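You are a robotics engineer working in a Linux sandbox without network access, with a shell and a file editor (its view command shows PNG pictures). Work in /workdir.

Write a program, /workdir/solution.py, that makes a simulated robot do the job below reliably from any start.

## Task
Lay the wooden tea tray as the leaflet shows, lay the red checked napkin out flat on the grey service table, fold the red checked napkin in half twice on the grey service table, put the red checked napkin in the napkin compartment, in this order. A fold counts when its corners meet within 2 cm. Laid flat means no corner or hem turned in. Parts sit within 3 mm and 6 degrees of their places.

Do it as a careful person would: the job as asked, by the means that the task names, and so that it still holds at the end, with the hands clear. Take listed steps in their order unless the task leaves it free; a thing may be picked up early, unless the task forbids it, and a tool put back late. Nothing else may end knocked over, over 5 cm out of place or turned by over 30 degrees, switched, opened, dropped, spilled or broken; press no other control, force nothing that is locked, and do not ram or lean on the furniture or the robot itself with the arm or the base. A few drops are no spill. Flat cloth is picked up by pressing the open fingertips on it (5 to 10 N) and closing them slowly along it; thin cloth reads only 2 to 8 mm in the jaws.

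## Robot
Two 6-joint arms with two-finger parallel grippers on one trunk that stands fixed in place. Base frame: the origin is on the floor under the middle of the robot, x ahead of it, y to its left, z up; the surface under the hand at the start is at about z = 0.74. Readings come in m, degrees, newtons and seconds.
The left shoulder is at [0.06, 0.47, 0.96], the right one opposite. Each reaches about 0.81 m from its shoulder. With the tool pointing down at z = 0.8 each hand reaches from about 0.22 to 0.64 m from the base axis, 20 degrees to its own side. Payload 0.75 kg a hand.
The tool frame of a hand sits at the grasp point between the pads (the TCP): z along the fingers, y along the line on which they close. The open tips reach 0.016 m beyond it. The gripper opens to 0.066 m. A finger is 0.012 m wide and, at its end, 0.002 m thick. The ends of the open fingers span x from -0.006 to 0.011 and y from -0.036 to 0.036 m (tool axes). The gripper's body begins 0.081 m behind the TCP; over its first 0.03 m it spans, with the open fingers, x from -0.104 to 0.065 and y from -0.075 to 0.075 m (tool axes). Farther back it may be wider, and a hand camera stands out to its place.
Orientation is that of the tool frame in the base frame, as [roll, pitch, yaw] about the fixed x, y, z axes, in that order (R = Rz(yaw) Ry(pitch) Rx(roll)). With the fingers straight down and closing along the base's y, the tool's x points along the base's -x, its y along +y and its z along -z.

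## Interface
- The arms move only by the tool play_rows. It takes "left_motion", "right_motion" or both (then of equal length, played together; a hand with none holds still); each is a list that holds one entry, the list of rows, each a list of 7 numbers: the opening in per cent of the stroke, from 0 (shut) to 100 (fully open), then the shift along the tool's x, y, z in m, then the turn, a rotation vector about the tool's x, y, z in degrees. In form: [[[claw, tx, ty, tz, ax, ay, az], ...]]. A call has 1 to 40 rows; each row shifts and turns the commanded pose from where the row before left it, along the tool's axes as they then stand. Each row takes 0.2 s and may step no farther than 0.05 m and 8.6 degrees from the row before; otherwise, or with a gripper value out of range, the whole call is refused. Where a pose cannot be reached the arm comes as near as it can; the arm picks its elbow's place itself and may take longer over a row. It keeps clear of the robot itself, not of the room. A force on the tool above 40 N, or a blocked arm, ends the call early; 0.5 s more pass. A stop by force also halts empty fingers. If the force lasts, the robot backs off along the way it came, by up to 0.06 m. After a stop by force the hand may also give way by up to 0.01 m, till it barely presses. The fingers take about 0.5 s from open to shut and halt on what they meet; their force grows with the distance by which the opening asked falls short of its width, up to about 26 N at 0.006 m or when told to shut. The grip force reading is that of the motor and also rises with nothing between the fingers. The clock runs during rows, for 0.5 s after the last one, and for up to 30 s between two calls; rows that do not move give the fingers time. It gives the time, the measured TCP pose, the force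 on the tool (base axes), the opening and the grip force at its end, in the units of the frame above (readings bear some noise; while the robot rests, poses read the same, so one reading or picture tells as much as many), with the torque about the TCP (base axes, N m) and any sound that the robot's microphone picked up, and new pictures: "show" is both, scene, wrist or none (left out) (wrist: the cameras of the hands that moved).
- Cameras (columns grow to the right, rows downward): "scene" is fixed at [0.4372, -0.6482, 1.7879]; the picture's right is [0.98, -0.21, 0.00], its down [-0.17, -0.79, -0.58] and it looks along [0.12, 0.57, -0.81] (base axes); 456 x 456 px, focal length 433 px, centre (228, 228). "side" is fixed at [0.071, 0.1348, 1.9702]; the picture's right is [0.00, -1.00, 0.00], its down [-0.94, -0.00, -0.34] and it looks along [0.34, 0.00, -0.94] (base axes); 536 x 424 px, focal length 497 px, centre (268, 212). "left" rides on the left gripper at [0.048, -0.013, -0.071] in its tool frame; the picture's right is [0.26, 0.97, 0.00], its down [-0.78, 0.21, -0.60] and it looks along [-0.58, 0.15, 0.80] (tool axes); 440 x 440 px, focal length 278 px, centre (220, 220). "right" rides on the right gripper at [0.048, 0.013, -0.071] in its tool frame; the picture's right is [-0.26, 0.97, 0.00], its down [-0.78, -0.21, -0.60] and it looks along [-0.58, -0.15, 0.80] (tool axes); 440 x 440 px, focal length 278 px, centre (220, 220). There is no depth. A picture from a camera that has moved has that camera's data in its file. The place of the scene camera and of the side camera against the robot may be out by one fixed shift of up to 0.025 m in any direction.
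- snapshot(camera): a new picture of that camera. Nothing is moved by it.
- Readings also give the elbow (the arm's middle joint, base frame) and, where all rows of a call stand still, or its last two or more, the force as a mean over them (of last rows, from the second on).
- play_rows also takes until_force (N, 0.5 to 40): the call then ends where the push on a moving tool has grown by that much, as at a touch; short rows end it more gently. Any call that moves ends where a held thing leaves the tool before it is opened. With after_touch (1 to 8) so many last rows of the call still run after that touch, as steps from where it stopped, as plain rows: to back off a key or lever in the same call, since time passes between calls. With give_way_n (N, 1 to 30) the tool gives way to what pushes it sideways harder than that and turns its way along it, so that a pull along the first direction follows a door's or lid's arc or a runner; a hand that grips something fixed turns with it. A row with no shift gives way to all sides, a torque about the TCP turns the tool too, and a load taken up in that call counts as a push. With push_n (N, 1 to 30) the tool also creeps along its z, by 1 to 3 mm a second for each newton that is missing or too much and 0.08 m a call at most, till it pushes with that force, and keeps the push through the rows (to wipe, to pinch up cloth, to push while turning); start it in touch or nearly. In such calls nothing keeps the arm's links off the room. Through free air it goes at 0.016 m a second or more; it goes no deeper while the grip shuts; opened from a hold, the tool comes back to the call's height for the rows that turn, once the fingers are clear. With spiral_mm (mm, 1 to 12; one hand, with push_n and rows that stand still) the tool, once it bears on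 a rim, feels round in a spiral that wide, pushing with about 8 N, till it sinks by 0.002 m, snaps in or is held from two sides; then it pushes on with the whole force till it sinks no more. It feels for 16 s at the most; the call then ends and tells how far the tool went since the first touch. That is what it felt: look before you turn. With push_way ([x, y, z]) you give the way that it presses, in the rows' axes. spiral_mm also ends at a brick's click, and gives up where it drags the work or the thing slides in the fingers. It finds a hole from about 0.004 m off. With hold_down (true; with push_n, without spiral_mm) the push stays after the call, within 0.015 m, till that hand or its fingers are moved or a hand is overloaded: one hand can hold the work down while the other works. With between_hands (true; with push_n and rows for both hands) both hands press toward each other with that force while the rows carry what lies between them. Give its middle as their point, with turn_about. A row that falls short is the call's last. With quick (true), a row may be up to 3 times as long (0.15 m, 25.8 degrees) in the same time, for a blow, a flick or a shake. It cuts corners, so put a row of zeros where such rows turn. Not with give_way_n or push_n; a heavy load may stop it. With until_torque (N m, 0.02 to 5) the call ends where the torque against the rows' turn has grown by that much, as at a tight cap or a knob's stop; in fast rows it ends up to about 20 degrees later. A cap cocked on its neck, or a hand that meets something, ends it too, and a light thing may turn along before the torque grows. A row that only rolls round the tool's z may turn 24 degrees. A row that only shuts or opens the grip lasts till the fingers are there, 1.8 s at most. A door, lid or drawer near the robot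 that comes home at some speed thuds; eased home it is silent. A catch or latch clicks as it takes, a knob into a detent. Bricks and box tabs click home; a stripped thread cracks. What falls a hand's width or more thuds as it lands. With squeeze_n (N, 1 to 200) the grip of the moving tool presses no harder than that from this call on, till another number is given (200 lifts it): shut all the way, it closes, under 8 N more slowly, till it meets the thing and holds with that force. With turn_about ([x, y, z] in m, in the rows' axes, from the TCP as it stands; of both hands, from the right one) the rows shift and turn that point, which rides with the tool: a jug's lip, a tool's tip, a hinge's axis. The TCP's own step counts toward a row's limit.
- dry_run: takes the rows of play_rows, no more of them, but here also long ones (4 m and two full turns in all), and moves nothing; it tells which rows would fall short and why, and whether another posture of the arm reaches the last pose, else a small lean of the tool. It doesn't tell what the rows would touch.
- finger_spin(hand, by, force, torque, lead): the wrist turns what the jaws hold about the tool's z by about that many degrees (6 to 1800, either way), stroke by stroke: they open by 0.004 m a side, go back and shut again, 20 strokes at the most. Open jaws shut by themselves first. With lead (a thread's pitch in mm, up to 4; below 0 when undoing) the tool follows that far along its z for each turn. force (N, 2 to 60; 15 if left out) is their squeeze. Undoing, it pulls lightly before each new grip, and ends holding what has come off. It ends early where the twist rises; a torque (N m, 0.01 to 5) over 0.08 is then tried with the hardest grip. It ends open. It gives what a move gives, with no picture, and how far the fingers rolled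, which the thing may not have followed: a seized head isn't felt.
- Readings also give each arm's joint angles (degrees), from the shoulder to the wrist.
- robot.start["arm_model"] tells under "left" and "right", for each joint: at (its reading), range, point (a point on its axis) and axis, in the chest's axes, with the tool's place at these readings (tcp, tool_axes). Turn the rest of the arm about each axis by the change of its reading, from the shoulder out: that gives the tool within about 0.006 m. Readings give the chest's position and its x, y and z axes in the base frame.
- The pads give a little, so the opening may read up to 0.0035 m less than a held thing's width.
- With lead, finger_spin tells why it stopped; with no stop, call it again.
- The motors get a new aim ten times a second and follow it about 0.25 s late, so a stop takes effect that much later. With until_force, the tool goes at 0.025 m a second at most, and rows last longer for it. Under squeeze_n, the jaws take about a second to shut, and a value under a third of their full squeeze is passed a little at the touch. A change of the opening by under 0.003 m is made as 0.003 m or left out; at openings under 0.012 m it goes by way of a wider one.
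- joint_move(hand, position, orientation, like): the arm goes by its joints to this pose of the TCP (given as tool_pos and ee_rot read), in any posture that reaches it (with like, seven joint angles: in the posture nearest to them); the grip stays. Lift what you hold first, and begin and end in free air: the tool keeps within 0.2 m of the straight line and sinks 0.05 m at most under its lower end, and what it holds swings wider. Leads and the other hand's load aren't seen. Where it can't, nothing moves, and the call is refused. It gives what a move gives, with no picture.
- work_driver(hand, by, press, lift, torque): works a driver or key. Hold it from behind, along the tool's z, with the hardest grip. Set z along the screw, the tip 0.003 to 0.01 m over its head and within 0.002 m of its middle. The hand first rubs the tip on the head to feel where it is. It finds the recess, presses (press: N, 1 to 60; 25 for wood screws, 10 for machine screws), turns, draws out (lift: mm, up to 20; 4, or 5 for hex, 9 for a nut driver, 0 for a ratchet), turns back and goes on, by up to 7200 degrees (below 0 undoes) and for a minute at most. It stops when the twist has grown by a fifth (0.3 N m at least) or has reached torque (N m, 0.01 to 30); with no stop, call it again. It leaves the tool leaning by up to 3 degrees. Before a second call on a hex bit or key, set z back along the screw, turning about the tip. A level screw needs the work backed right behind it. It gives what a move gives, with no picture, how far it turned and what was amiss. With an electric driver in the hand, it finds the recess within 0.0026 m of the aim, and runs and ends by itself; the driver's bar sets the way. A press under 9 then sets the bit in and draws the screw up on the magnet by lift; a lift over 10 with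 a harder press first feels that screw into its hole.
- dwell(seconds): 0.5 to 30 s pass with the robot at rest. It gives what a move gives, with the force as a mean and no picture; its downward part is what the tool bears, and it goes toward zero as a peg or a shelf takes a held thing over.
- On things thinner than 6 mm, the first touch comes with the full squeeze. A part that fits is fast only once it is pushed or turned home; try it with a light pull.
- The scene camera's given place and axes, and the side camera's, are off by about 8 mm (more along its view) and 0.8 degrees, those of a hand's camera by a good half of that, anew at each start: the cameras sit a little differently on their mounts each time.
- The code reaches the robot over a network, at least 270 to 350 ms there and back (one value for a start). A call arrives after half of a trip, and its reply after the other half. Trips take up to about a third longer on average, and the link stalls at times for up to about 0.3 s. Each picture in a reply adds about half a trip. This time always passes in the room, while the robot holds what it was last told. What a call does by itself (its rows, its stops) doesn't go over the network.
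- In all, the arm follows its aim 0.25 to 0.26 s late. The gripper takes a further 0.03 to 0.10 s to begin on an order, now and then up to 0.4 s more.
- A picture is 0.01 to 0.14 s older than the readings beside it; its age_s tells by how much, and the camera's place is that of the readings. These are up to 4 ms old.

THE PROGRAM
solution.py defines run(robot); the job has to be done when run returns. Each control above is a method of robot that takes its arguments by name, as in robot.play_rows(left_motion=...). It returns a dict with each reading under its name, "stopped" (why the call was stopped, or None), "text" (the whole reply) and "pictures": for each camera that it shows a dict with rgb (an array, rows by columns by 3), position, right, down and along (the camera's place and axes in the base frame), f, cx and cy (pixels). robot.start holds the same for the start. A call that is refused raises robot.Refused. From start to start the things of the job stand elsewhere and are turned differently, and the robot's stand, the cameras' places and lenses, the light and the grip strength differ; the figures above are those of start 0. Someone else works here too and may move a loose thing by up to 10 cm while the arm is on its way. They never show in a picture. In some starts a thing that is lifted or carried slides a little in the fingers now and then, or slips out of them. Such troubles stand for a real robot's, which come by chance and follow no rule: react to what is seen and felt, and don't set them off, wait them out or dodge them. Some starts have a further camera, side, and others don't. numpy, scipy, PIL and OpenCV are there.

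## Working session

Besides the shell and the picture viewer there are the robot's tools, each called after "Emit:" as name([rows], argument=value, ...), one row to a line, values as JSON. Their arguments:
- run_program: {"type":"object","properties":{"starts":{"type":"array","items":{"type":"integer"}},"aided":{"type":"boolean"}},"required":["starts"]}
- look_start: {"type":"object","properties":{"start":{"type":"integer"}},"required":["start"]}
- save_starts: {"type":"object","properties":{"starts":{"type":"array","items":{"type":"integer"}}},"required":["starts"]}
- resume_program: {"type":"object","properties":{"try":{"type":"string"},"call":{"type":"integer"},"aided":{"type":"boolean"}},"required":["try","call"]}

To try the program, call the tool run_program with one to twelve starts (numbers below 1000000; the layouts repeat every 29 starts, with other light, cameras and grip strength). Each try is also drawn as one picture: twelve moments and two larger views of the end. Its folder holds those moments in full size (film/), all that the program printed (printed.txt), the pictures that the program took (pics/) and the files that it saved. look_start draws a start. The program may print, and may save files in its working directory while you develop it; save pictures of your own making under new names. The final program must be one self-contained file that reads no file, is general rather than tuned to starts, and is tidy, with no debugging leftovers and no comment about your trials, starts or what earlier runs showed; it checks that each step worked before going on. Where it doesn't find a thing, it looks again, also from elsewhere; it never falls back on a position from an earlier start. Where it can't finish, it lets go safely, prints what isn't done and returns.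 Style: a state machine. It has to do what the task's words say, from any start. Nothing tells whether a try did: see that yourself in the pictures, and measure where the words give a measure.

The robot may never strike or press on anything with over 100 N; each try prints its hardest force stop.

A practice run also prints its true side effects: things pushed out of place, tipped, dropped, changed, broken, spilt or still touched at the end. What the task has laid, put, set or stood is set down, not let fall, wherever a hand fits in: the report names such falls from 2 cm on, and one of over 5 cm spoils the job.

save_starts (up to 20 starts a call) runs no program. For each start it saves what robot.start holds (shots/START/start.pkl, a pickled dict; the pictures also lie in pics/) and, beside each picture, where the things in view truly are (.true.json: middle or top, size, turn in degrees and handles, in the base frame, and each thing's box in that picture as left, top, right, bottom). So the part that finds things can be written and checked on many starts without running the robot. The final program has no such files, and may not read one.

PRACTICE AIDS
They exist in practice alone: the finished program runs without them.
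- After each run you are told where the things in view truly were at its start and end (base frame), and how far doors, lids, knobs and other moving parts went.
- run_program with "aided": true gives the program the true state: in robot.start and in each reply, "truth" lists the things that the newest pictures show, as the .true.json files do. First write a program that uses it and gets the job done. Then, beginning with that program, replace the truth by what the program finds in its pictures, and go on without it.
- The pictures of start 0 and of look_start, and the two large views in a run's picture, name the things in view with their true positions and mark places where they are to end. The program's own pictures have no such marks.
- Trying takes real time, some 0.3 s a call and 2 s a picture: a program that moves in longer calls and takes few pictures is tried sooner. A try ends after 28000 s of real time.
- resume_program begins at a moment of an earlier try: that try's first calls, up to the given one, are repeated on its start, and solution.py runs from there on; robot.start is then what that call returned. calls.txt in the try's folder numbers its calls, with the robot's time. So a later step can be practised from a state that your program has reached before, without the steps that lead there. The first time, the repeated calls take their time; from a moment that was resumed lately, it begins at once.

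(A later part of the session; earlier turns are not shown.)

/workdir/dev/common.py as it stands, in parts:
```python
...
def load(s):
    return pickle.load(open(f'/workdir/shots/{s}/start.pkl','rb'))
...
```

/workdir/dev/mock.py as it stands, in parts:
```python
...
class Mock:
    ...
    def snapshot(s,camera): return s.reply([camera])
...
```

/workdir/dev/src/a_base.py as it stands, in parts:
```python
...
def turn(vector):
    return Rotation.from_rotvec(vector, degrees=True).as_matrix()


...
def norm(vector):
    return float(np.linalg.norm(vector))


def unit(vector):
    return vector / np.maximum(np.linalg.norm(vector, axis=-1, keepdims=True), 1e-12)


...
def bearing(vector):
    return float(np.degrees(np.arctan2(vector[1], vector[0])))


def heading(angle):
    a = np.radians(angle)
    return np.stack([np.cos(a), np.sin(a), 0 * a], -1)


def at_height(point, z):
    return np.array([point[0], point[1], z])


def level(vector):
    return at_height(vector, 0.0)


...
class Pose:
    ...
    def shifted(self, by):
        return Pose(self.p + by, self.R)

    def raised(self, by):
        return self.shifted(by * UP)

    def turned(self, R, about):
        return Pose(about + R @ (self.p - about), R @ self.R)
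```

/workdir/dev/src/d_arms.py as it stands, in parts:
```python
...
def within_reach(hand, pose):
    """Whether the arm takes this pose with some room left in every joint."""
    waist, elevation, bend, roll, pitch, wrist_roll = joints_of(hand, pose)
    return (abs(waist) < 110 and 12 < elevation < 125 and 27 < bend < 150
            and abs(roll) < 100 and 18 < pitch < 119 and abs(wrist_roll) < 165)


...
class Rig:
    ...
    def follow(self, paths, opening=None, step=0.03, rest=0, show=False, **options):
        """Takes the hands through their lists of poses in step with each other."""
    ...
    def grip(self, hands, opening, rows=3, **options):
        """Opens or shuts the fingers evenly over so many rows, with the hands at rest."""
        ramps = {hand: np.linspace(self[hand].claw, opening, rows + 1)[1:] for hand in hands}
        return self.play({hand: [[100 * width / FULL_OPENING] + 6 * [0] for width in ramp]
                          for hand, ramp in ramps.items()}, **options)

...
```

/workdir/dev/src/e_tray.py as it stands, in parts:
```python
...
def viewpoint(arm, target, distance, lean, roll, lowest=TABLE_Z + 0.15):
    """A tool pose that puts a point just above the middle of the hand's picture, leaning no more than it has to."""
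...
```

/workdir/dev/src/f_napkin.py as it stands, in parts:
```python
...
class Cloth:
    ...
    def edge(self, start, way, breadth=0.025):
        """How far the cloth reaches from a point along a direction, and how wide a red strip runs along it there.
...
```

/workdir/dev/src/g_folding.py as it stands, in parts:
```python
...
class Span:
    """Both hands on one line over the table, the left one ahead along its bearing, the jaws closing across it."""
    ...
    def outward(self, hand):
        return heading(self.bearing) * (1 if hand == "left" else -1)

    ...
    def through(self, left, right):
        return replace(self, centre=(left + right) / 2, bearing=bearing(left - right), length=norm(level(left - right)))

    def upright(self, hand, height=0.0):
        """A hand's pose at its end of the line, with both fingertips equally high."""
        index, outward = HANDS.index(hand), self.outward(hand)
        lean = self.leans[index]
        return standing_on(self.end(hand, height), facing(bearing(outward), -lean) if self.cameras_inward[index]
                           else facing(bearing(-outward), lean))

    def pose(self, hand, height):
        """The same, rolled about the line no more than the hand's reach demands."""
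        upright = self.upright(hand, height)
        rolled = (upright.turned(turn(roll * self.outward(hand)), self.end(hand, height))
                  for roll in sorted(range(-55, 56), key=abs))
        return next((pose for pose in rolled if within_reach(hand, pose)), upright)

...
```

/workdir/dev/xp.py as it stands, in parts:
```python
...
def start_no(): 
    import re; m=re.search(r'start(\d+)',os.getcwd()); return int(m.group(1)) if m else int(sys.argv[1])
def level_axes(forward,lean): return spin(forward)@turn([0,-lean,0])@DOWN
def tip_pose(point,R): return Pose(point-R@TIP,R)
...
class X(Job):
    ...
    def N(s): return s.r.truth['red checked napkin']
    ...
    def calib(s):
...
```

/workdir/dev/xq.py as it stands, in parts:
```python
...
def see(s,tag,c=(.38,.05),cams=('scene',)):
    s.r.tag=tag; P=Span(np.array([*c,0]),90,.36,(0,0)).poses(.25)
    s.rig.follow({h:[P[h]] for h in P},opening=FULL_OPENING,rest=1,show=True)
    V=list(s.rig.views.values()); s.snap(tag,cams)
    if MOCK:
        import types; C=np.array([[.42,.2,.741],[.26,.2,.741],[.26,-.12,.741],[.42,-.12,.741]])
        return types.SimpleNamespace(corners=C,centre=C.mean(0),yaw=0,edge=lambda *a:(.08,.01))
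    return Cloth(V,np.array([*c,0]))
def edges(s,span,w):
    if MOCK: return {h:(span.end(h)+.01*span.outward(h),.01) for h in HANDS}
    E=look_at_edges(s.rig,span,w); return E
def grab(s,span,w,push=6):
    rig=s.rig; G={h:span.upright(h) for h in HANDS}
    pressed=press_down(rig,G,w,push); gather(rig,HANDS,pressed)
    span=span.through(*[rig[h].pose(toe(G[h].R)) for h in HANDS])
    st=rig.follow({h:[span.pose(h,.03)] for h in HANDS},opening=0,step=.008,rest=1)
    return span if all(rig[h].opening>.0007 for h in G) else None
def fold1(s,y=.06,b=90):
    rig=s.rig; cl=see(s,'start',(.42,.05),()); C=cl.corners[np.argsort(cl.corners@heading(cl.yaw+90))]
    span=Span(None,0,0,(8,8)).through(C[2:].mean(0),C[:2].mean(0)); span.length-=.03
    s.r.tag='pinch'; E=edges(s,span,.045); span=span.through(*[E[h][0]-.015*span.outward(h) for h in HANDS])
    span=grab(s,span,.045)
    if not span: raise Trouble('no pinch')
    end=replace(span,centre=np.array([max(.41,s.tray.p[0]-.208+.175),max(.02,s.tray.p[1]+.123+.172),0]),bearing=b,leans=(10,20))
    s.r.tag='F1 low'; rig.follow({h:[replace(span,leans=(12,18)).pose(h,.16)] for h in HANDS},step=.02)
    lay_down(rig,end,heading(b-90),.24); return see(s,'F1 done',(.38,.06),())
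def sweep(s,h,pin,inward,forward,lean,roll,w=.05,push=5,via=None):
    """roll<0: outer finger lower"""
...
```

```bash
cd /workdir/dev; python3 -c "
from common import *
s=load(0); m=s['arm_model']['right']
print([ (j['at'],j['range']) for j in m['joints']] if isinstance(m,dict) and 'joints' in m else m)
"; cat ../runs/012_start50/out.txt | cut -c1-220
```

```text
{'at': [62.81, 29.94, 0.0, 54.85, 0.02, 96.21, 62.55], 'range': [[-175.0, 175.0], [-104.0, 70.0], [0.0, 0.0], [2.0, 178.0], [-175.0, 175.0], [-105.0, 126.0], [-175.0, 175.0]], 'point': [[0.06, -0.47, -0.0481], [0.06, -0.47, 0.0], [0.06, -0.47, 0.0], [0.152, -0.2909, 0.2302], [0.243, -0.1137, 0.2484], [0.2885, -0.0252, 0.2575], [0.2877, -0.0268, 0.1527]], 'axis': [[0.0, 0.0, 1.0], [-0.8895, 0.457, 0.0], [0.0, 0.0, 0.0], [-0.8895, 0.457, 0.0], [0.4551, 0.8858, 0.0907], [-0.8895, 0.4569, 0.0003], [-0.0083, -0.0154, -0.9998]], 'slides': [False, False, False, False, False, False, False], 'tcp': [0.2869, -0.0282, 0.0577], 'tool_axes': [[-1.0, -0.0037, 0.0076], [-0.0038, 0.9999, -0.0154], [-0.0075, -0.0154, -0.9999]]}
both,shift,pin,side 1 11 22 0
start [[0.279, 0.287], [0.294, -0.035], [0.617, -0.027], [0.602, 0.296]] top 0.742 open 1.0 d [322, 323, 323, 323, 461, 452]
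  edges (13, 3) (21, 25)
  pressed l z3.8 r-0.2 w45.2 f0 F6 | r z-0.2 r-0.0 w44.8 f0 F7 | 
  landed [-0.5  0.1  3.1] [-0.7  1.  -1. ]
  shut l z3.8 r-0.3 w1.8 f33 F7 | r z-0.1 r-0.0 w1.8 f33 F7 | 
  lifted l z26.3 r-0.4 w1.8 f33 F-3 | r z27.0 r0.5 w1.8 f33 F-2 | 
  held {'left': 0.0018, 'right': 0.0018}
F1 done [[0.279, 0.241], [0.312, -0.081], [0.322, -0.087], [0.286, 0.232]] top 0.757 open 0.54 d [324, 12, 321, 11, 331, 314]
F2 axis 5.846674307351096 len 0.14930251310391593
leans (8, 14)
  edges (7, 25) (4, 9)
  pressed l z3.0 r0.1 w55.0 f0 F7 | r z0.5 r0.0 w54.8 f0 F4 | 
  landed [ 0.9 -1.   2.3] [-3.4  3.3 -0.7]
  shut l z3.1 r-0.2 w2.4 f3 F7 | r z-1.7 r-0.2 w2.0 f33 F7 | 
  lifted l z25.2 r0.7 w1.6 f33 F-2 | r z24.7 r0.7 w2.0 f33 F-2 | 
pinched2 [[0.286, 0.225], [0.294, -0.051], [0.302, -0.056], [0.295, 0.224]] top 0.783 open 0.45 d [276, 9, 280, 9, 281, 275]
  held {'left': 0.0016, 'right': 0.002}
F2 done [[0.306, 0.098], [0.294, 0.077], [0.303, 0.091], [0.314, 0.093]] top 0.773 open 0.26 d [24, 17, 11, 9, 8, 26]
  down r z-0.3 r3.0 w44.8 f1 F9 | 
  press r z-0.3 r2.9 w44.6 f0 F4 | 
  shut r z-0.2 r3.3 w10.0 f32 F3 | 
  lifted r z23.3 r-0.1 w9.2 f30 F-2 | 
pinched3 [[0.308, 0.096], [0.296, 0.079], [0.306, 0.093], [0.316, 0.093]] top 0.788 open 0.24 d [21, 17, 10, 9, 4, 24]
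  C hang r z50.2 r0.2 w9.2 f30 F-1 | 
C hang [[0.287, -0.064], [0.279, -0.07], [0.286, -0.059], [0.296, -0.065]] top 0.814 open 0.23 d [10, 13, 12, 9, 5, 18]
  C low r z16.7 r-0.0 w9.2 f30 F1 | 
C low [[0.285, -0.19], [0.281, -0.189], [0.284, -0.184], [0.295, -0.19]] top 0.784 open 0.25 d [4, 6, 13, 10, 6, 14]
C done [[0.284, -0.189], [0.281, -0.189], [0.284, -0.184], [0.295, -0.189]] top 0.78 open 0.26 d [3, 6, 12, 11, 5, 14]
done
```

```bash
cd /workdir/dev; cat >> xq.py <<'E'
def report(s,tag,cam='scene'):
    s.r.tag=tag; s.r.snapshot(camera=cam); rig=s.rig; A,B=[rig[h].pose(TIP) for h in HANDS]; u=unit(level(A-B)); n=np.cross(UP,u); C=s.C()
    P=np.round(np.c_[(C-B)@u,(C-B)@n,(B-C)[:,2]]*1000).astype(int); d=np.linalg.norm(C[:,None]-C,axis=2)*1000
    print('R',tag,'sep',round(norm(A-B)*1000),'w',*[round(rig[h].opening*1e4) for h in HANDS],'|',*[','.join(map(str,p if p[2]>60 else p[:2])) for p in P],'| max',round(d.max()) if d.max()<200 else (round(d[0,3]),round(d[1,2])))
def rolled(span,h,z,want):
    P=span.upright(h,z); ax=heading(span.bearing)
    for r in sorted(range(-60,61),key=lambda r:abs(r-want)):
        Q=P.turned(turn(r*ax),span.end(h,z))
        if within_reach(h,Q): return Q
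    print('  NOREACH',h,span.centre,z); return P
BASE=((.22,.152),(.148,.125),(.092,.085),(.037,.035),(0,.012))
def lay2(s,end,way,prof=BASE,roll=0):
    sg=np.sign(np.cross(heading(end.bearing),-UP)@-way)
    K=[{h:rolled(replace(end,centre=end.centre-d*way),h,z,sg*roll*min(1,i/2)) for h in HANDS} for i,(d,z) in enumerate(prof)]
    s.rig.follow({h:[K[0][h].raised(.012),K[0][h]] for h in HANDS},step=.02,rest=1)
    st=s.rig.follow({h:[k[h] for k in K[1:]] for h in HANDS},step=.02,rest=1)
    if st: print('  STOP',st[:80])
    return K[-1]
def relift(s,end,way,back=.08):
    s.rig.follow({h:[replace(end,centre=end.centre-f*back*way).pose(h,z) for f,z in((.3,.08),(1,.17))] for h in HANDS},step=.025)
def release(s,P,way):
    s.rig.grip(HANDS,.022,1)
    s.rig.follow({h:[P[h].shifted(a*way+u*UP) for a,u in((.012,.006),(.03,.025),(.02,.13))] for h in HANDS},step=.012)
def carry(s,cl,pin,z=.05,low=.016,tilt=3):
    rig=s.rig; box=s.tray(COMPARTMENT); rig.go('left',PARKED['left'])
    way=heading(cl.yaw-90); P=cl.centre+way*(cl.edge(cl.centre,way,.015)[0]-pin)
    ok=s.sweep(P,way,tilt=tilt)
    if not ok: print('no pinch3'); return
    def one(p,z,b=0): return tip_pose(at_height(p,TABLE_Z+z),level_axes(b,5))
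    Y=np.array([0,1,0]); E=one(box-(.088-pin)*Y,low); s.r.tag='C low'
    rig.go('right',one(box+.16*Y,z),one(box+.07*Y,z),one(box-.02*Y,.035),E,step=.02,rest=1)
    rig.grip(['right'],.025,2); rig.go('right',E.shifted(-.008*Y).raised(.03),E.raised(.12),step=.012)
    s.r.tag='C done'; rig.go('right',viewpoint(rig['right'],box,.28,0,0),opening=FULL_OPENING,rest=1,show=True); rig.go('right',PARKED['right']); rel(s,'C done')
def rel(s,tag):
    s.r.tag=tag; s.r.snapshot(camera='scene'); C=s.C(); d=np.linalg.norm(C[:,None]-C,axis=2)*1000
    print('R',tag,*[','.join(map(str,p)) for p in np.round((C-C[2:].mean(0))[:,:2]*1000).astype(int)],'| max',round(d.max()),'top',s.N()['top_z'])
E
cat > ../solution.py <<'E'
import sys; sys.path.insert(0,'/workdir/dev')
from harness import wrap as hwrap
from xq import *
def main(robot):
    s=X(robot); s.calib(); rig=s.rig; k=start_no()
    li,far,pin={8:(8,4,22),9:(8,10,15),15:(8,20,30),17:(15,4,15),21:(8,10,22),25:(8,20,22),37:(8,4,30),38:(15,10,30),44:(15,20,15),46:(15,4,22),50:(15,10,15),54:(15,20,30)}[k]
    print('left inset, far inset, pin',li,far,pin)
    cl=see(s,'start',(.42,.05),()); C=cl.corners[np.argsort(cl.corners@heading(cl.yaw+90))]
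    span=Span(None,0,0,(8,8)).through(C[2:].mean(0),C[:2].mean(0)); span.length-=.03
    s.r.tag='pinch'; E=edges(s,span,.045); span=span.through(E['left'][0]-li/1000*span.outward('left'),E['right'][0]-.012*span.outward('right'))
    span=grab(s,span,.045)
    if not span: print('no pinch'); return
    end=replace(span,centre=np.array([max(.41,s.tray.p[0]-.208+.19),max(.04,s.tray.p[1]+.123+.18),0]),bearing=92,leans=(10,20)); way=heading(2)
    rig.follow({h:[replace(span,leans=(12,18)).pose(h,.17)] for h in HANDS},step=.02); report(s,'F1 hang')
    P=lay2(s,end,way); report(s,'F1 base')
    relift(s,end,way); end.length+=.008; P=lay2(s,end,way); report(s,'F1 tension')
    release(s,P,way); cl=see(s,'F1 done',(.38,.06),()); rel(s,'F1 done')
    C=cl.corners[np.argsort(cl.corners@heading(cl.yaw))]; L,R=C[:2][np.argsort(-C[:2,1])]; u=heading(bearing(L-R)-90)
    m=(L+R)/2; f=m+u*((C[2:].mean(0)-m)@u)
    span=Span(None,0,0,(8,33),(True,False)).through(f-.008*u,m+.004*u)
    a=next((a for a in(8,6,4,2) if within_reach('left',replace(span,leans=(a,0)).upright('left'))),0); span.leans=(a,41-a)
    s.r.tag='pinch2'; E=edges(s,span,.055); print('F2 axis %.1f lean %d strip %.0f'%(span.bearing,a,E['right'][1]*1000))
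    span=span.through(E['left'][0]-far/1000*u,E['right'][0]+np.clip(E['right'][1]-.002,.007,.012)*u)
    span=grab(s,span,.055)
    if not span: print('no pinch2'); return
    rig.follow({h:[span.pose(h,.17)] for h in HANDS},step=.02); report(s,'F2 hang')
    cx=s.tray(COMPARTMENT)[0]+.01; at=lambda x,y,b,more=0:replace(span,centre=np.array([x,y,0]),bearing=b,length=span.length+more)
    MID=((.22,.152),(.17,.125),(.12,.075),(.035,.07),(0,.012)); SHORT=((.16,.152),(.115,.125),(.068,.085),(.02,.035),(0,.012))
    X0=np.array([1.,0,0]); Y0=np.array([0,1.,0]); cyc=[('base',at(cx,-.03,0),-Y0,BASE,0),('mid',at(cx,-.03,0),-Y0,MID,0),('roll',at(cx-.01,.07,0),-Y0,SHORT,35),
      ('out',at(.48,.03,90),X0,BASE,15),('in',at(.31,.03,90),-X0,BASE,0),('tension',at(cx,-.03,0,.008),-Y0,BASE,0)]
    for name,end,way,prof,roll in cyc:
        P=lay2(s,end,way,prof,roll); report(s,'F2 '+name)
        if name!='tension': relift(s,end,way)
    release(s,P,way); cl=see(s,'F2 done',(cx,.04),()); rel(s,'F2 done')
    carry(s,cl,pin/1000); print('done')
run=hwrap(main)
E
python3 mock.py 9; cat /tmp/mock/out.txt | cut -c1-150
```

```text
done | real 1
calls 71 time 170.59999999999994
left inset, far inset, pin 8 10 15
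start [[0.236, 0.186], [0.317, -0.126], [0.631, -0.052], [0.55, 0.261]] top 0.742 open 1.0 d [322, 323, 323, 323, 461, 452]
R F1 hang sep 282 w 20 20 | 285,101,168 -28,26,168 40,-290,168 355,-214,168 | max (323, 323)
R F1 base sep 280 w 20 20 | 284,182 -31,112 32,-204 347,-135 | max (323, 323)
R F1 tension sep 288 w 20 20 | 288,182 -27,112 36,-204 351,-135 | max (323, 323)
F1 done [[0.236, 0.186], [0.317, -0.126], [0.631, -0.052], [0.55, 0.261]] top 0.742 open 1.0 d [322, 323, 323, 323, 461, 452]
R F1 done -355,81 -274,-230 40,-156 -40,156 | max 461 top 0.742
F2 axis 0.0 lean 8 strip 10
R F2 hang sep 136 w 20 20 | -19,148,173 47,-167,173 364,-109,173 299,208,173 | max (323, 323)
R F2 base sep 137 w 20 20 | -88,206 13,-100 322,-5 220,302 | max (323, 323)
R F2 mid sep 137 w 20 20 | -79,216 9,-94 321,-14 234,298 | max (323, 323)
R F2 roll sep 137 w 20 20 | -66,118 19,-193 332,-115 248,197 | max (323, 323)
R F2 out sep 133 w 20 20 | 219,249 -92,165 -15,-148 297,-64 | max (323, 323)
R F2 in sep 136 w 20 20 | 227,68 -87,-7 -19,-322 295,-248 | max (323, 323)
R F2 tension sep 143 w 20 20 | -84,208 15,-99 324,-7 225,301 | max (323, 323)
F2 done [[0.236, 0.186], [0.317, -0.126], [0.631, -0.052], [0.55, 0.261]] top 0.742 open 1.0 d [322, 323, 323, 323, 461, 452]
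R F2 done -355,81 -274,-230 40,-156 -40,156 | max 461 top 0.742
  down r z0.2 r3.6 w45.0 f0 F-0 | 
  press r z0.2 r3.6 w45.0 f0 F-0 | 
  shut r z0.7 r3.6 w2.0 f0 F-0 | 
  lifted r z40.7 r1.2 w2.0 f0 F-0 | 
R C done -355,81 -274,-230 40,-156 -40,156 | max 461 top 0.742
done
```

Emit:
run_program(starts=[8,9,15,17,21,25,37,38,44,46,50,54], aided=true)

```text
start 8: the program ran to its end; ended at 76 s after 28 calls; force stops 0; side effects: bt napkin is still touched; picture: runs/014_start8/film.png
truly, at the start (base frame, m): small steel teapot middle [0.56, 0.443, 0.78], turned 32.0 degrees; tea infuser middle [0.292, 0.388, 0.764], turned -69.0 degrees; teapot lid middle [0.387, 0.442, 0.755], turned -68.0 degrees; clay cup middle [0.42, 0.318, 0.771], turned -158.0 degrees; red checked napkin middle [0.433, 0.08, 0.741], its own corners [[0.254, 0.235, 0.741], [0.279, -0.087, 0.741], [0.601, -0.069, 0.744], [0.576, 0.253, 0.741]], 100% lying open; grey service table top [0.52, 0.04, 0.74], turned -90.0 degrees; napkin compartment top [0.319, -0.305, 0.746], turned -90.0 degrees; wooden tea tray middle [0.388, -0.305, 0.753], turned -90.0 degrees
truly, at the end (base frame, m): small steel teapot middle [0.56, 0.443, 0.78], turned 32.0 degrees; tea infuser middle [0.292, 0.388, 0.764], turned -69.0 degrees; teapot lid middle [0.387, 0.442, 0.755], turned -68.0 degrees; clay cup middle [0.42, 0.318, 0.771], turned -158.0 degrees; red checked napkin middle [0.36, 0.037, 0.743], its own corners [[0.282, 0.199, 0.741], [0.306, -0.12, 0.742], [0.31, -0.127, 0.741], [0.288, 0.191, 0.741]], 48% lying open; grey service table top [0.52, 0.04, 0.74], turned -90.0 degrees; napkin compartment top [0.319, -0.305, 0.746], turned -90.0 degrees; wooden tea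 tray middle [0.388, -0.305, 0.753], turned -90.0 degrees; tea tray leaflet middle [0.704, -0.167, 0.873], turned -83.0 degrees
no pinch2 | real 430

start 9: the program ran to its end; ended at 199 s after 72 calls; force stops 0; side effects: none; picture: runs/014_start9/film.png
truly, at the start (base frame, m): small steel teapot middle [0.533, 0.534, 0.78], turned -125.0 degrees; tea infuser middle [0.425, 0.307, 0.764], turned 35.0 degrees; teapot lid middle [0.285, 0.337, 0.755], turned 0.0 degrees; clay cup middle [0.36, 0.516, 0.771], turned 153.0 degrees; red checked napkin middle [0.439, 0.065, 0.74], its own corners [[0.236, 0.186, 0.741], [0.317, -0.126, 0.741], [0.631, -0.052, 0.741], [0.55, 0.261, 0.741]], 100% lying open; grey service table top [0.57, 0.09, 0.74], turned -90.0 degrees; napkin compartment top [0.369, -0.255, 0.746], turned -90.0 degrees; wooden tea tray middle [0.438, -0.255, 0.753], turned -90.0 degrees
truly, at the end (base frame, m): small steel teapot middle [0.533, 0.534, 0.78], turned -125.0 degrees; tea infuser middle [0.425, 0.307, 0.764], turned 35.0 degrees; teapot lid middle [0.285, 0.337, 0.755], turned 0.0 degrees; clay cup middle [0.36, 0.516, 0.771], turned 153.0 degrees; red checked napkin middle [0.371, -0.246, 0.751], its own corners [[0.279, -0.182, 0.747], [0.301, -0.181, 0.747], [0.306, -0.146, 0.747], [0.301, -0.173, 0.749]], 29% lying open; grey service table top [0.57, 0.09, 0.74], turned -90.0 degrees; napkin compartment top [0.369, -0.255, 0.746], turned -90.0 degrees; wooden tea tray middle [0.438, -0.255, 0.753], turned -90.0 degrees; locking collar middle [0.405, -0.82, 0.747], turned -90.0 degrees; arm hub middle [0.495, -0.775, 0.752], turned -90.0 degrees
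done | real 1290

start 15: the program ran to its end; ended at 184 s after 70 calls; force stops 0; side effects: none; picture: runs/014_start15/film.png
truly, at the start (base frame, m): small steel teapot middle [0.591, 0.38, 0.78], turned -140.0 degrees; tea infuser middle [0.345, 0.328, 0.764], turned -103.0 degrees; teapot lid middle [0.457, 0.404, 0.755], turned -177.0 degrees; clay cup middle [0.439, 0.546, 0.771], turned 44.0 degrees; red checked napkin middle [0.467, 0.069, 0.74], its own corners [[0.267, 0.196, 0.741], [0.339, -0.119, 0.741], [0.655, -0.053, 0.746], [0.583, 0.262, 0.741]], 100% lying open; grey service table top [0.57, 0.09, 0.74], turned -90.0 degrees; napkin compartment top [0.369, -0.255, 0.746], turned -90.0 degrees; wooden tea tray middle [0.438, -0.255, 0.753], turned -90.0 degrees
truly, at the end (base frame, m): small steel teapot middle [0.591, 0.38, 0.78], turned -140.0 degrees; tea infuser middle [0.345, 0.328, 0.764], turned -103.0 degrees; teapot lid middle [0.457, 0.404, 0.755], turned -177.0 degrees; clay cup middle [0.439, 0.546, 0.771], turned 44.0 degrees; red checked napkin middle [0.369, -0.249, 0.75], its own corners [[0.269, -0.193, 0.759], [0.301, -0.173, 0.747], [0.303, -0.172, 0.747], [0.292, -0.169, 0.749]], 28% lying open; grey service table top [0.57, 0.09, 0.74], turned -90.0 degrees; napkin compartment top [0.369, -0.255, 0.746], turned -90.0 degrees; wooden tea tray middle [0.438, -0.255, 0.753], turned -90.0 degrees; locking collar middle [0.405, -0.82, 0.747], turned -90.0 degrees; arm hub middle [0.495, -0.775, 0.752], turned -90.0 degrees
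done | real 1161

start 17: the program ran to its end; ended at 197 s after 72 calls; force stops 0; side effects: none; picture: runs/014_start17/film.png
truly, at the start (base frame, m): small steel teapot middle [0.604, 0.325, 0.78], turned -82.0 degrees; tea infuser middle [0.387, 0.353, 0.764], turned -89.0 degrees; teapot lid middle [0.368, 0.518, 0.755], turned 15.0 degrees; clay cup middle [0.497, 0.596, 0.771], turned 27.0 degrees; red checked napkin middle [0.412, 0.103, 0.74], its own corners [[0.209, 0.225, 0.74], [0.289, -0.088, 0.741], [0.604, -0.014, 0.741], [0.523, 0.299, 0.741]], 100% lying open; grey service table top [0.57, 0.09, 0.74], turned -90.0 degrees; napkin compartment top [0.369, -0.255, 0.746], turned -90.0 degrees; wooden tea tray middle [0.438, -0.255, 0.753], turned -90.0 degrees
truly, at the end (base frame, m): small steel teapot middle [0.604, 0.325, 0.78], turned -82.0 degrees; tea infuser middle [0.387, 0.353, 0.764], turned -89.0 degrees; teapot lid middle [0.368, 0.518, 0.755], turned 15.0 degrees; clay cup middle [0.497, 0.596, 0.771], turned 27.0 degrees; red checked napkin middle [0.37, -0.248, 0.752], its own corners [[0.269, -0.196, 0.766], [0.279, -0.186, 0.747], [0.385, -0.132, 0.771], [0.352, -0.142, 0.754]], 33% lying open; grey service table top [0.57, 0.09, 0.74], turned -90.0 degrees; napkin compartment top [0.369, -0.255, 0.746], turned -90.0 degrees; wooden tea tray middle [0.438, -0.255, 0.753], turned -90.0 degrees; locking collar middle [0.405, -0.82, 0.747], turned -90.0 degrees; arm hub middle [0.495, -0.775, 0.752], turned -90.0 degrees
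done | real 1269

start 21: the program ran to its end; ended at 73 s after 27 calls; force stops 0; side effects: bt napkin is still touched; picture: runs/014_start21/film.png
truly, at the start (base frame, m): small steel teapot middle [0.552, 0.508, 0.78], turned -7.0 degrees; tea infuser middle [0.471, 0.34, 0.764], turned 47.0 degrees; teapot lid middle [0.632, 0.29, 0.755], turned 68.0 degrees; clay cup middle [0.289, 0.48, 0.771], turned 123.0 degrees; red checked napkin middle [0.453, 0.127, 0.74], its own corners [[0.279, 0.287, 0.741], [0.294, -0.035, 0.741], [0.617, -0.027, 0.741], [0.602, 0.296, 0.741]], 100% lying open; grey service table top [0.57, 0.09, 0.74], turned -90.0 degrees; napkin compartment top [0.369, -0.255, 0.746], turned -90.0 degrees; wooden tea tray middle [0.438, -0.255, 0.753], turned -90.0 degrees
truly, at the end (base frame, m): small steel teapot middle [0.552, 0.508, 0.78], turned -7.0 degrees; tea infuser middle [0.471, 0.34, 0.764], turned 47.0 degrees; teapot lid middle [0.632, 0.29, 0.755], turned 68.0 degrees; clay cup middle [0.289, 0.48, 0.771], turned 123.0 degrees; red checked napkin middle [0.38, 0.048, 0.748], its own corners [[0.306, 0.203, 0.741], [0.324, -0.1, 0.742], [0.328, -0.11, 0.741], [0.309, 0.195, 0.741]], 47% lying open; grey service table top [0.57, 0.09, 0.74], turned -90.0 degrees; napkin compartment top [0.369, -0.255, 0.746], turned -90.0 degrees; wooden tea tray middle [0.438, -0.255, 0.753], turned -90.0 degrees; tea tray leaflet middle [0.768, 0.002, 0.873], turned -86.0 degrees
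no pinch2 | real 425

start 25: the program ran to its end; ended at 200 s after 72 calls; force stops 0; side effects: none; picture: runs/014_start25/film.png
truly, at the start (base frame, m): small steel teapot middle [0.621, 0.435, 0.78], turned 65.0 degrees; tea infuser middle [0.486, 0.322, 0.764], turned 172.0 degrees; teapot lid middle [0.316, 0.312, 0.755], turned 99.0 degrees; clay cup middle [0.493, 0.578, 0.771], turned -99.0 degrees; red checked napkin middle [0.468, 0.088, 0.74], its own corners [[0.337, 0.285, 0.741], [0.276, -0.033, 0.741], [0.592, -0.1, 0.741], [0.653, 0.217, 0.741]], 100% lying open; grey service table top [0.57, 0.09, 0.74], turned -90.0 degrees; napkin compartment top [0.369, -0.255, 0.746], turned -90.0 degrees; wooden tea tray middle [0.438, -0.255, 0.753], turned -90.0 degrees
truly, at the end (base frame, m): small steel teapot middle [0.621, 0.435, 0.78], turned 65.0 degrees; tea infuser middle [0.486, 0.322, 0.764], turned 172.0 degrees; teapot lid middle [0.316, 0.312, 0.755], turned 99.0 degrees; clay cup middle [0.493, 0.578, 0.771], turned -99.0 degrees; red checked napkin middle [0.378, -0.256, 0.75], its own corners [[0.292, -0.195, 0.748], [0.32, -0.18, 0.747], [0.271, -0.197, 0.747], [0.311, -0.181, 0.747]], 28% lying open; grey service table top [0.57, 0.09, 0.74], turned -90.0 degrees; napkin compartment top [0.369, -0.255, 0.746], turned -90.0 degrees; wooden tea tray middle [0.438, -0.255, 0.753], turned -90.0 degrees; locking collar middle [0.405, -0.82, 0.747], turned -90.0 degrees; arm hub middle [0.495, -0.775, 0.752], turned -90.0 degrees
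done | real 1286

start 37: the program ran to its end; ended at 78 s after 29 calls; force stops 0; side effects: bt napkin is still touched; picture: runs/014_start37/film.png
truly, at the start (base frame, m): small steel teapot middle [0.56, 0.443, 0.78], turned 32.0 degrees; tea infuser middle [0.292, 0.388, 0.764], turned -69.0 degrees; teapot lid middle [0.387, 0.442, 0.755], turned -68.0 degrees; clay cup middle [0.42, 0.318, 0.771], turned -158.0 degrees; red checked napkin middle [0.433, 0.08, 0.741], its own corners [[0.254, 0.235, 0.741], [0.279, -0.087, 0.741], [0.601, -0.069, 0.744], [0.576, 0.253, 0.741]], 100% lying open; grey service table top [0.52, 0.04, 0.74], turned -90.0 degrees; napkin compartment top [0.319, -0.305, 0.746], turned -90.0 degrees; wooden tea tray middle [0.388, -0.305, 0.753], turned -90.0 degrees
truly, at the end (base frame, m): small steel teapot middle [0.56, 0.443, 0.78], turned 32.0 degrees; tea infuser middle [0.292, 0.388, 0.764], turned -69.0 degrees; teapot lid middle [0.387, 0.442, 0.755], turned -68.0 degrees; clay cup middle [0.42, 0.318, 0.771], turned -158.0 degrees; red checked napkin middle [0.363, 0.039, 0.743], its own corners [[0.303, 0.206, 0.741], [0.294, -0.112, 0.741], [0.302, -0.118, 0.741], [0.319, 0.178, 0.741]], 48% lying open; grey service table top [0.52, 0.04, 0.74], turned -90.0 degrees; napkin compartment top [0.319, -0.305, 0.746], turned -90.0 degrees; wooden tea tray middle [0.388, -0.305, 0.753], turned -90.0 degrees; tea tray leaflet middle [0.704, -0.167, 0.873], turned -83.0 degrees
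no pinch2 | real 423

start 38: the program ran to its end; ended at 193 s after 70 calls; force stops 0; side effects: none; picture: runs/014_start38/film.png
truly, at the start (base frame, m): small steel teapot middle [0.533, 0.534, 0.78], turned -125.0 degrees; tea infuser middle [0.425, 0.307, 0.764], turned 35.0 degrees; teapot lid middle [0.285, 0.337, 0.755], turned 0.0 degrees; clay cup middle [0.36, 0.516, 0.771], turned 153.0 degrees; red checked napkin middle [0.439, 0.065, 0.74], its own corners [[0.236, 0.186, 0.741], [0.317, -0.126, 0.741], [0.631, -0.052, 0.741], [0.55, 0.261, 0.741]], 100% lying open; grey service table top [0.57, 0.09, 0.74], turned -90.0 degrees; napkin compartment top [0.369, -0.255, 0.746], turned -90.0 degrees; wooden tea tray middle [0.438, -0.255, 0.753], turned -90.0 degrees
truly, at the end (base frame, m): small steel teapot middle [0.533, 0.534, 0.78], turned -125.0 degrees; tea infuser middle [0.425, 0.307, 0.764], turned 35.0 degrees; teapot lid middle [0.285, 0.337, 0.755], turned 0.0 degrees; clay cup middle [0.36, 0.516, 0.771], turned 153.0 degrees; red checked napkin middle [0.375, -0.252, 0.75], its own corners [[0.272, -0.189, 0.747], [0.303, -0.183, 0.747], [0.308, -0.171, 0.747], [0.306, -0.169, 0.751]], 28% lying open; grey service table top [0.57, 0.09, 0.74], turned -90.0 degrees; napkin compartment top [0.369, -0.255, 0.746], turned -90.0 degrees; wooden tea tray middle [0.438, -0.255, 0.753], turned -90.0 degrees; locking collar middle [0.405, -0.82, 0.747], turned -90.0 degrees; arm hub middle [0.495, -0.775, 0.752], turned -90.0 degrees
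done | real 1185

start 44: the program ran to its end; ended at 192 s after 69 calls; force stops 0; side effects: none; picture: runs/014_start44/film.png
truly, at the start (base frame, m): small steel teapot middle [0.591, 0.38, 0.78], turned -140.0 degrees; tea infuser middle [0.345, 0.328, 0.764], turned -103.0 degrees; teapot lid middle [0.457, 0.404, 0.755], turned -177.0 degrees; clay cup middle [0.439, 0.546, 0.771], turned 44.0 degrees; red checked napkin middle [0.467, 0.069, 0.74], its own corners [[0.267, 0.196, 0.741], [0.339, -0.119, 0.741], [0.655, -0.053, 0.746], [0.583, 0.262, 0.741]], 100% lying open; grey service table top [0.57, 0.09, 0.74], turned -90.0 degrees; napkin compartment top [0.369, -0.255, 0.746], turned -90.0 degrees; wooden tea tray middle [0.438, -0.255, 0.753], turned -90.0 degrees
truly, at the end (base frame, m): small steel teapot middle [0.591, 0.38, 0.78], turned -140.0 degrees; tea infuser middle [0.345, 0.328, 0.764], turned -103.0 degrees; teapot lid middle [0.457, 0.404, 0.755], turned -177.0 degrees; clay cup middle [0.439, 0.546, 0.771], turned 44.0 degrees; red checked napkin middle [0.374, -0.261, 0.75], its own corners [[0.278, -0.182, 0.747], [0.303, -0.185, 0.747], [0.319, -0.183, 0.748], [0.302, -0.185, 0.747]], 28% lying open; grey service table top [0.57, 0.09, 0.74], turned -90.0 degrees; napkin compartment top [0.369, -0.255, 0.746], turned -90.0 degrees; wooden tea tray middle [0.438, -0.255, 0.753], turned -90.0 degrees; locking collar middle [0.405, -0.82, 0.747], turned -90.0 degrees; arm hub middle [0.495, -0.775, 0.752], turned -90.0 degrees
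done | real 1167

start 46: the program ran to its end; ended at 215 s after 72 calls; force stops 0; side effects: none; picture: runs/014_start46/film.png
truly, at the start (base frame, m): small steel teapot middle [0.604, 0.325, 0.78], turned -82.0 degrees; tea infuser middle [0.387, 0.353, 0.764], turned -89.0 degrees; teapot lid middle [0.368, 0.518, 0.755], turned 15.0 degrees; clay cup middle [0.497, 0.596, 0.771], turned 27.0 degrees; red checked napkin middle [0.412, 0.103, 0.74], its own corners [[0.209, 0.225, 0.74], [0.289, -0.088, 0.741], [0.604, -0.014, 0.741], [0.523, 0.299, 0.741]], 100% lying open; grey service table top [0.57, 0.09, 0.74], turned -90.0 degrees; napkin compartment top [0.369, -0.255, 0.746], turned -90.0 degrees; wooden tea tray middle [0.438, -0.255, 0.753], turned -90.0 degrees
truly, at the end (base frame, m): small steel teapot middle [0.604, 0.325, 0.78], turned -82.0 degrees; tea infuser middle [0.387, 0.353, 0.764], turned -89.0 degrees; teapot lid middle [0.368, 0.518, 0.755], turned 15.0 degrees; clay cup middle [0.497, 0.596, 0.771], turned 27.0 degrees; red checked napkin middle [0.371, -0.239, 0.751], its own corners [[0.284, -0.17, 0.747], [0.292, -0.174, 0.747], [0.304, -0.153, 0.747], [0.309, -0.153, 0.75]], 28% lying open; grey service table top [0.57, 0.09, 0.74], turned -90.0 degrees; napkin compartment top [0.369, -0.255, 0.746], turned -90.0 degrees; wooden tea tray middle [0.438, -0.255, 0.753], turned -90.0 degrees; locking collar middle [0.405, -0.82, 0.747], turned -90.0 degrees; arm hub middle [0.495, -0.775, 0.752], turned -90.0 degrees
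done | real 1351

start 50: the program ran to its end; ended at 192 s after 70 calls; force stops 0; side effects: none; picture: runs/014_start50/film.png
truly, at the start (base frame, m): small steel teapot middle [0.552, 0.508, 0.78], turned -7.0 degrees; tea infuser middle [0.471, 0.34, 0.764], turned 47.0 degrees; teapot lid middle [0.632, 0.29, 0.755], turned 68.0 degrees; clay cup middle [0.289, 0.48, 0.771], turned 123.0 degrees; red checked napkin middle [0.453, 0.127, 0.74], its own corners [[0.279, 0.287, 0.741], [0.294, -0.035, 0.741], [0.617, -0.027, 0.741], [0.602, 0.296, 0.741]], 100% lying open; grey service table top [0.57, 0.09, 0.74], turned -90.0 degrees; napkin compartment top [0.369, -0.255, 0.746], turned -90.0 degrees; wooden tea tray middle [0.438, -0.255, 0.753], turned -90.0 degrees; tea tray leaflet middle [0.768, 0.002, 0.873], turned -86.0 degrees
truly, at the end (base frame, m): small steel teapot middle [0.552, 0.508, 0.78], turned -7.0 degrees; tea infuser middle [0.471, 0.34, 0.764], turned 47.0 degrees; teapot lid middle [0.632, 0.29, 0.755], turned 68.0 degrees; clay cup middle [0.289, 0.48, 0.771], turned 123.0 degrees; red checked napkin middle [0.375, -0.264, 0.749], its own corners [[0.29, -0.18, 0.747], [0.306, -0.189, 0.747], [0.304, -0.186, 0.747], [0.303, -0.182, 0.748]], 27% lying open; grey service table top [0.57, 0.09, 0.74], turned -90.0 degrees; napkin compartment top [0.369, -0.255, 0.746], turned -90.0 degrees; wooden tea tray middle [0.438, -0.255, 0.753], turned -90.0 degrees; locking collar middle [0.405, -0.82, 0.747], turned -90.0 degrees; arm hub middle [0.495, -0.775, 0.752], turned -90.0 degrees
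done | real 1188

start 54: the program ran to its end; ended at 201 s after 71 calls; force stops 0; side effects: none; picture: runs/014_start54/film.png
truly, at the start (base frame, m): small steel teapot middle [0.621, 0.435, 0.78], turned 65.0 degrees; tea infuser middle [0.486, 0.322, 0.764], turned 172.0 degrees; teapot lid middle [0.316, 0.312, 0.755], turned 99.0 degrees; clay cup middle [0.493, 0.578, 0.771], turned -99.0 degrees; red checked napkin middle [0.468, 0.088, 0.74], its own corners [[0.337, 0.285, 0.741], [0.276, -0.033, 0.741], [0.592, -0.1, 0.741], [0.653, 0.217, 0.741]], 100% lying open; grey service table top [0.57, 0.09, 0.74], turned -90.0 degrees; napkin compartment top [0.369, -0.255, 0.746], turned -90.0 degrees; wooden tea tray middle [0.438, -0.255, 0.753], turned -90.0 degrees
truly, at the end (base frame, m): small steel teapot middle [0.621, 0.435, 0.78], turned 65.0 degrees; tea infuser middle [0.486, 0.322, 0.764], turned 172.0 degrees; teapot lid middle [0.316, 0.312, 0.755], turned 99.0 degrees; clay cup middle [0.493, 0.578, 0.771], turned -99.0 degrees; red checked napkin middle [0.374, -0.252, 0.749], its own corners [[0.271, -0.19, 0.747], [0.305, -0.182, 0.747], [0.308, -0.171, 0.747], [0.296, -0.17, 0.747]], 28% lying open; grey service table top [0.57, 0.09, 0.74], turned -90.0 degrees; napkin compartment top [0.369, -0.255, 0.746], turned -90.0 degrees; wooden tea tray middle [0.438, -0.255, 0.753], turned -90.0 degrees; locking collar middle [0.405, -0.82, 0.747], turned -90.0 degrees; arm hub middle [0.495, -0.775, 0.752], turned -90.0 degrees
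done | real 1232
```

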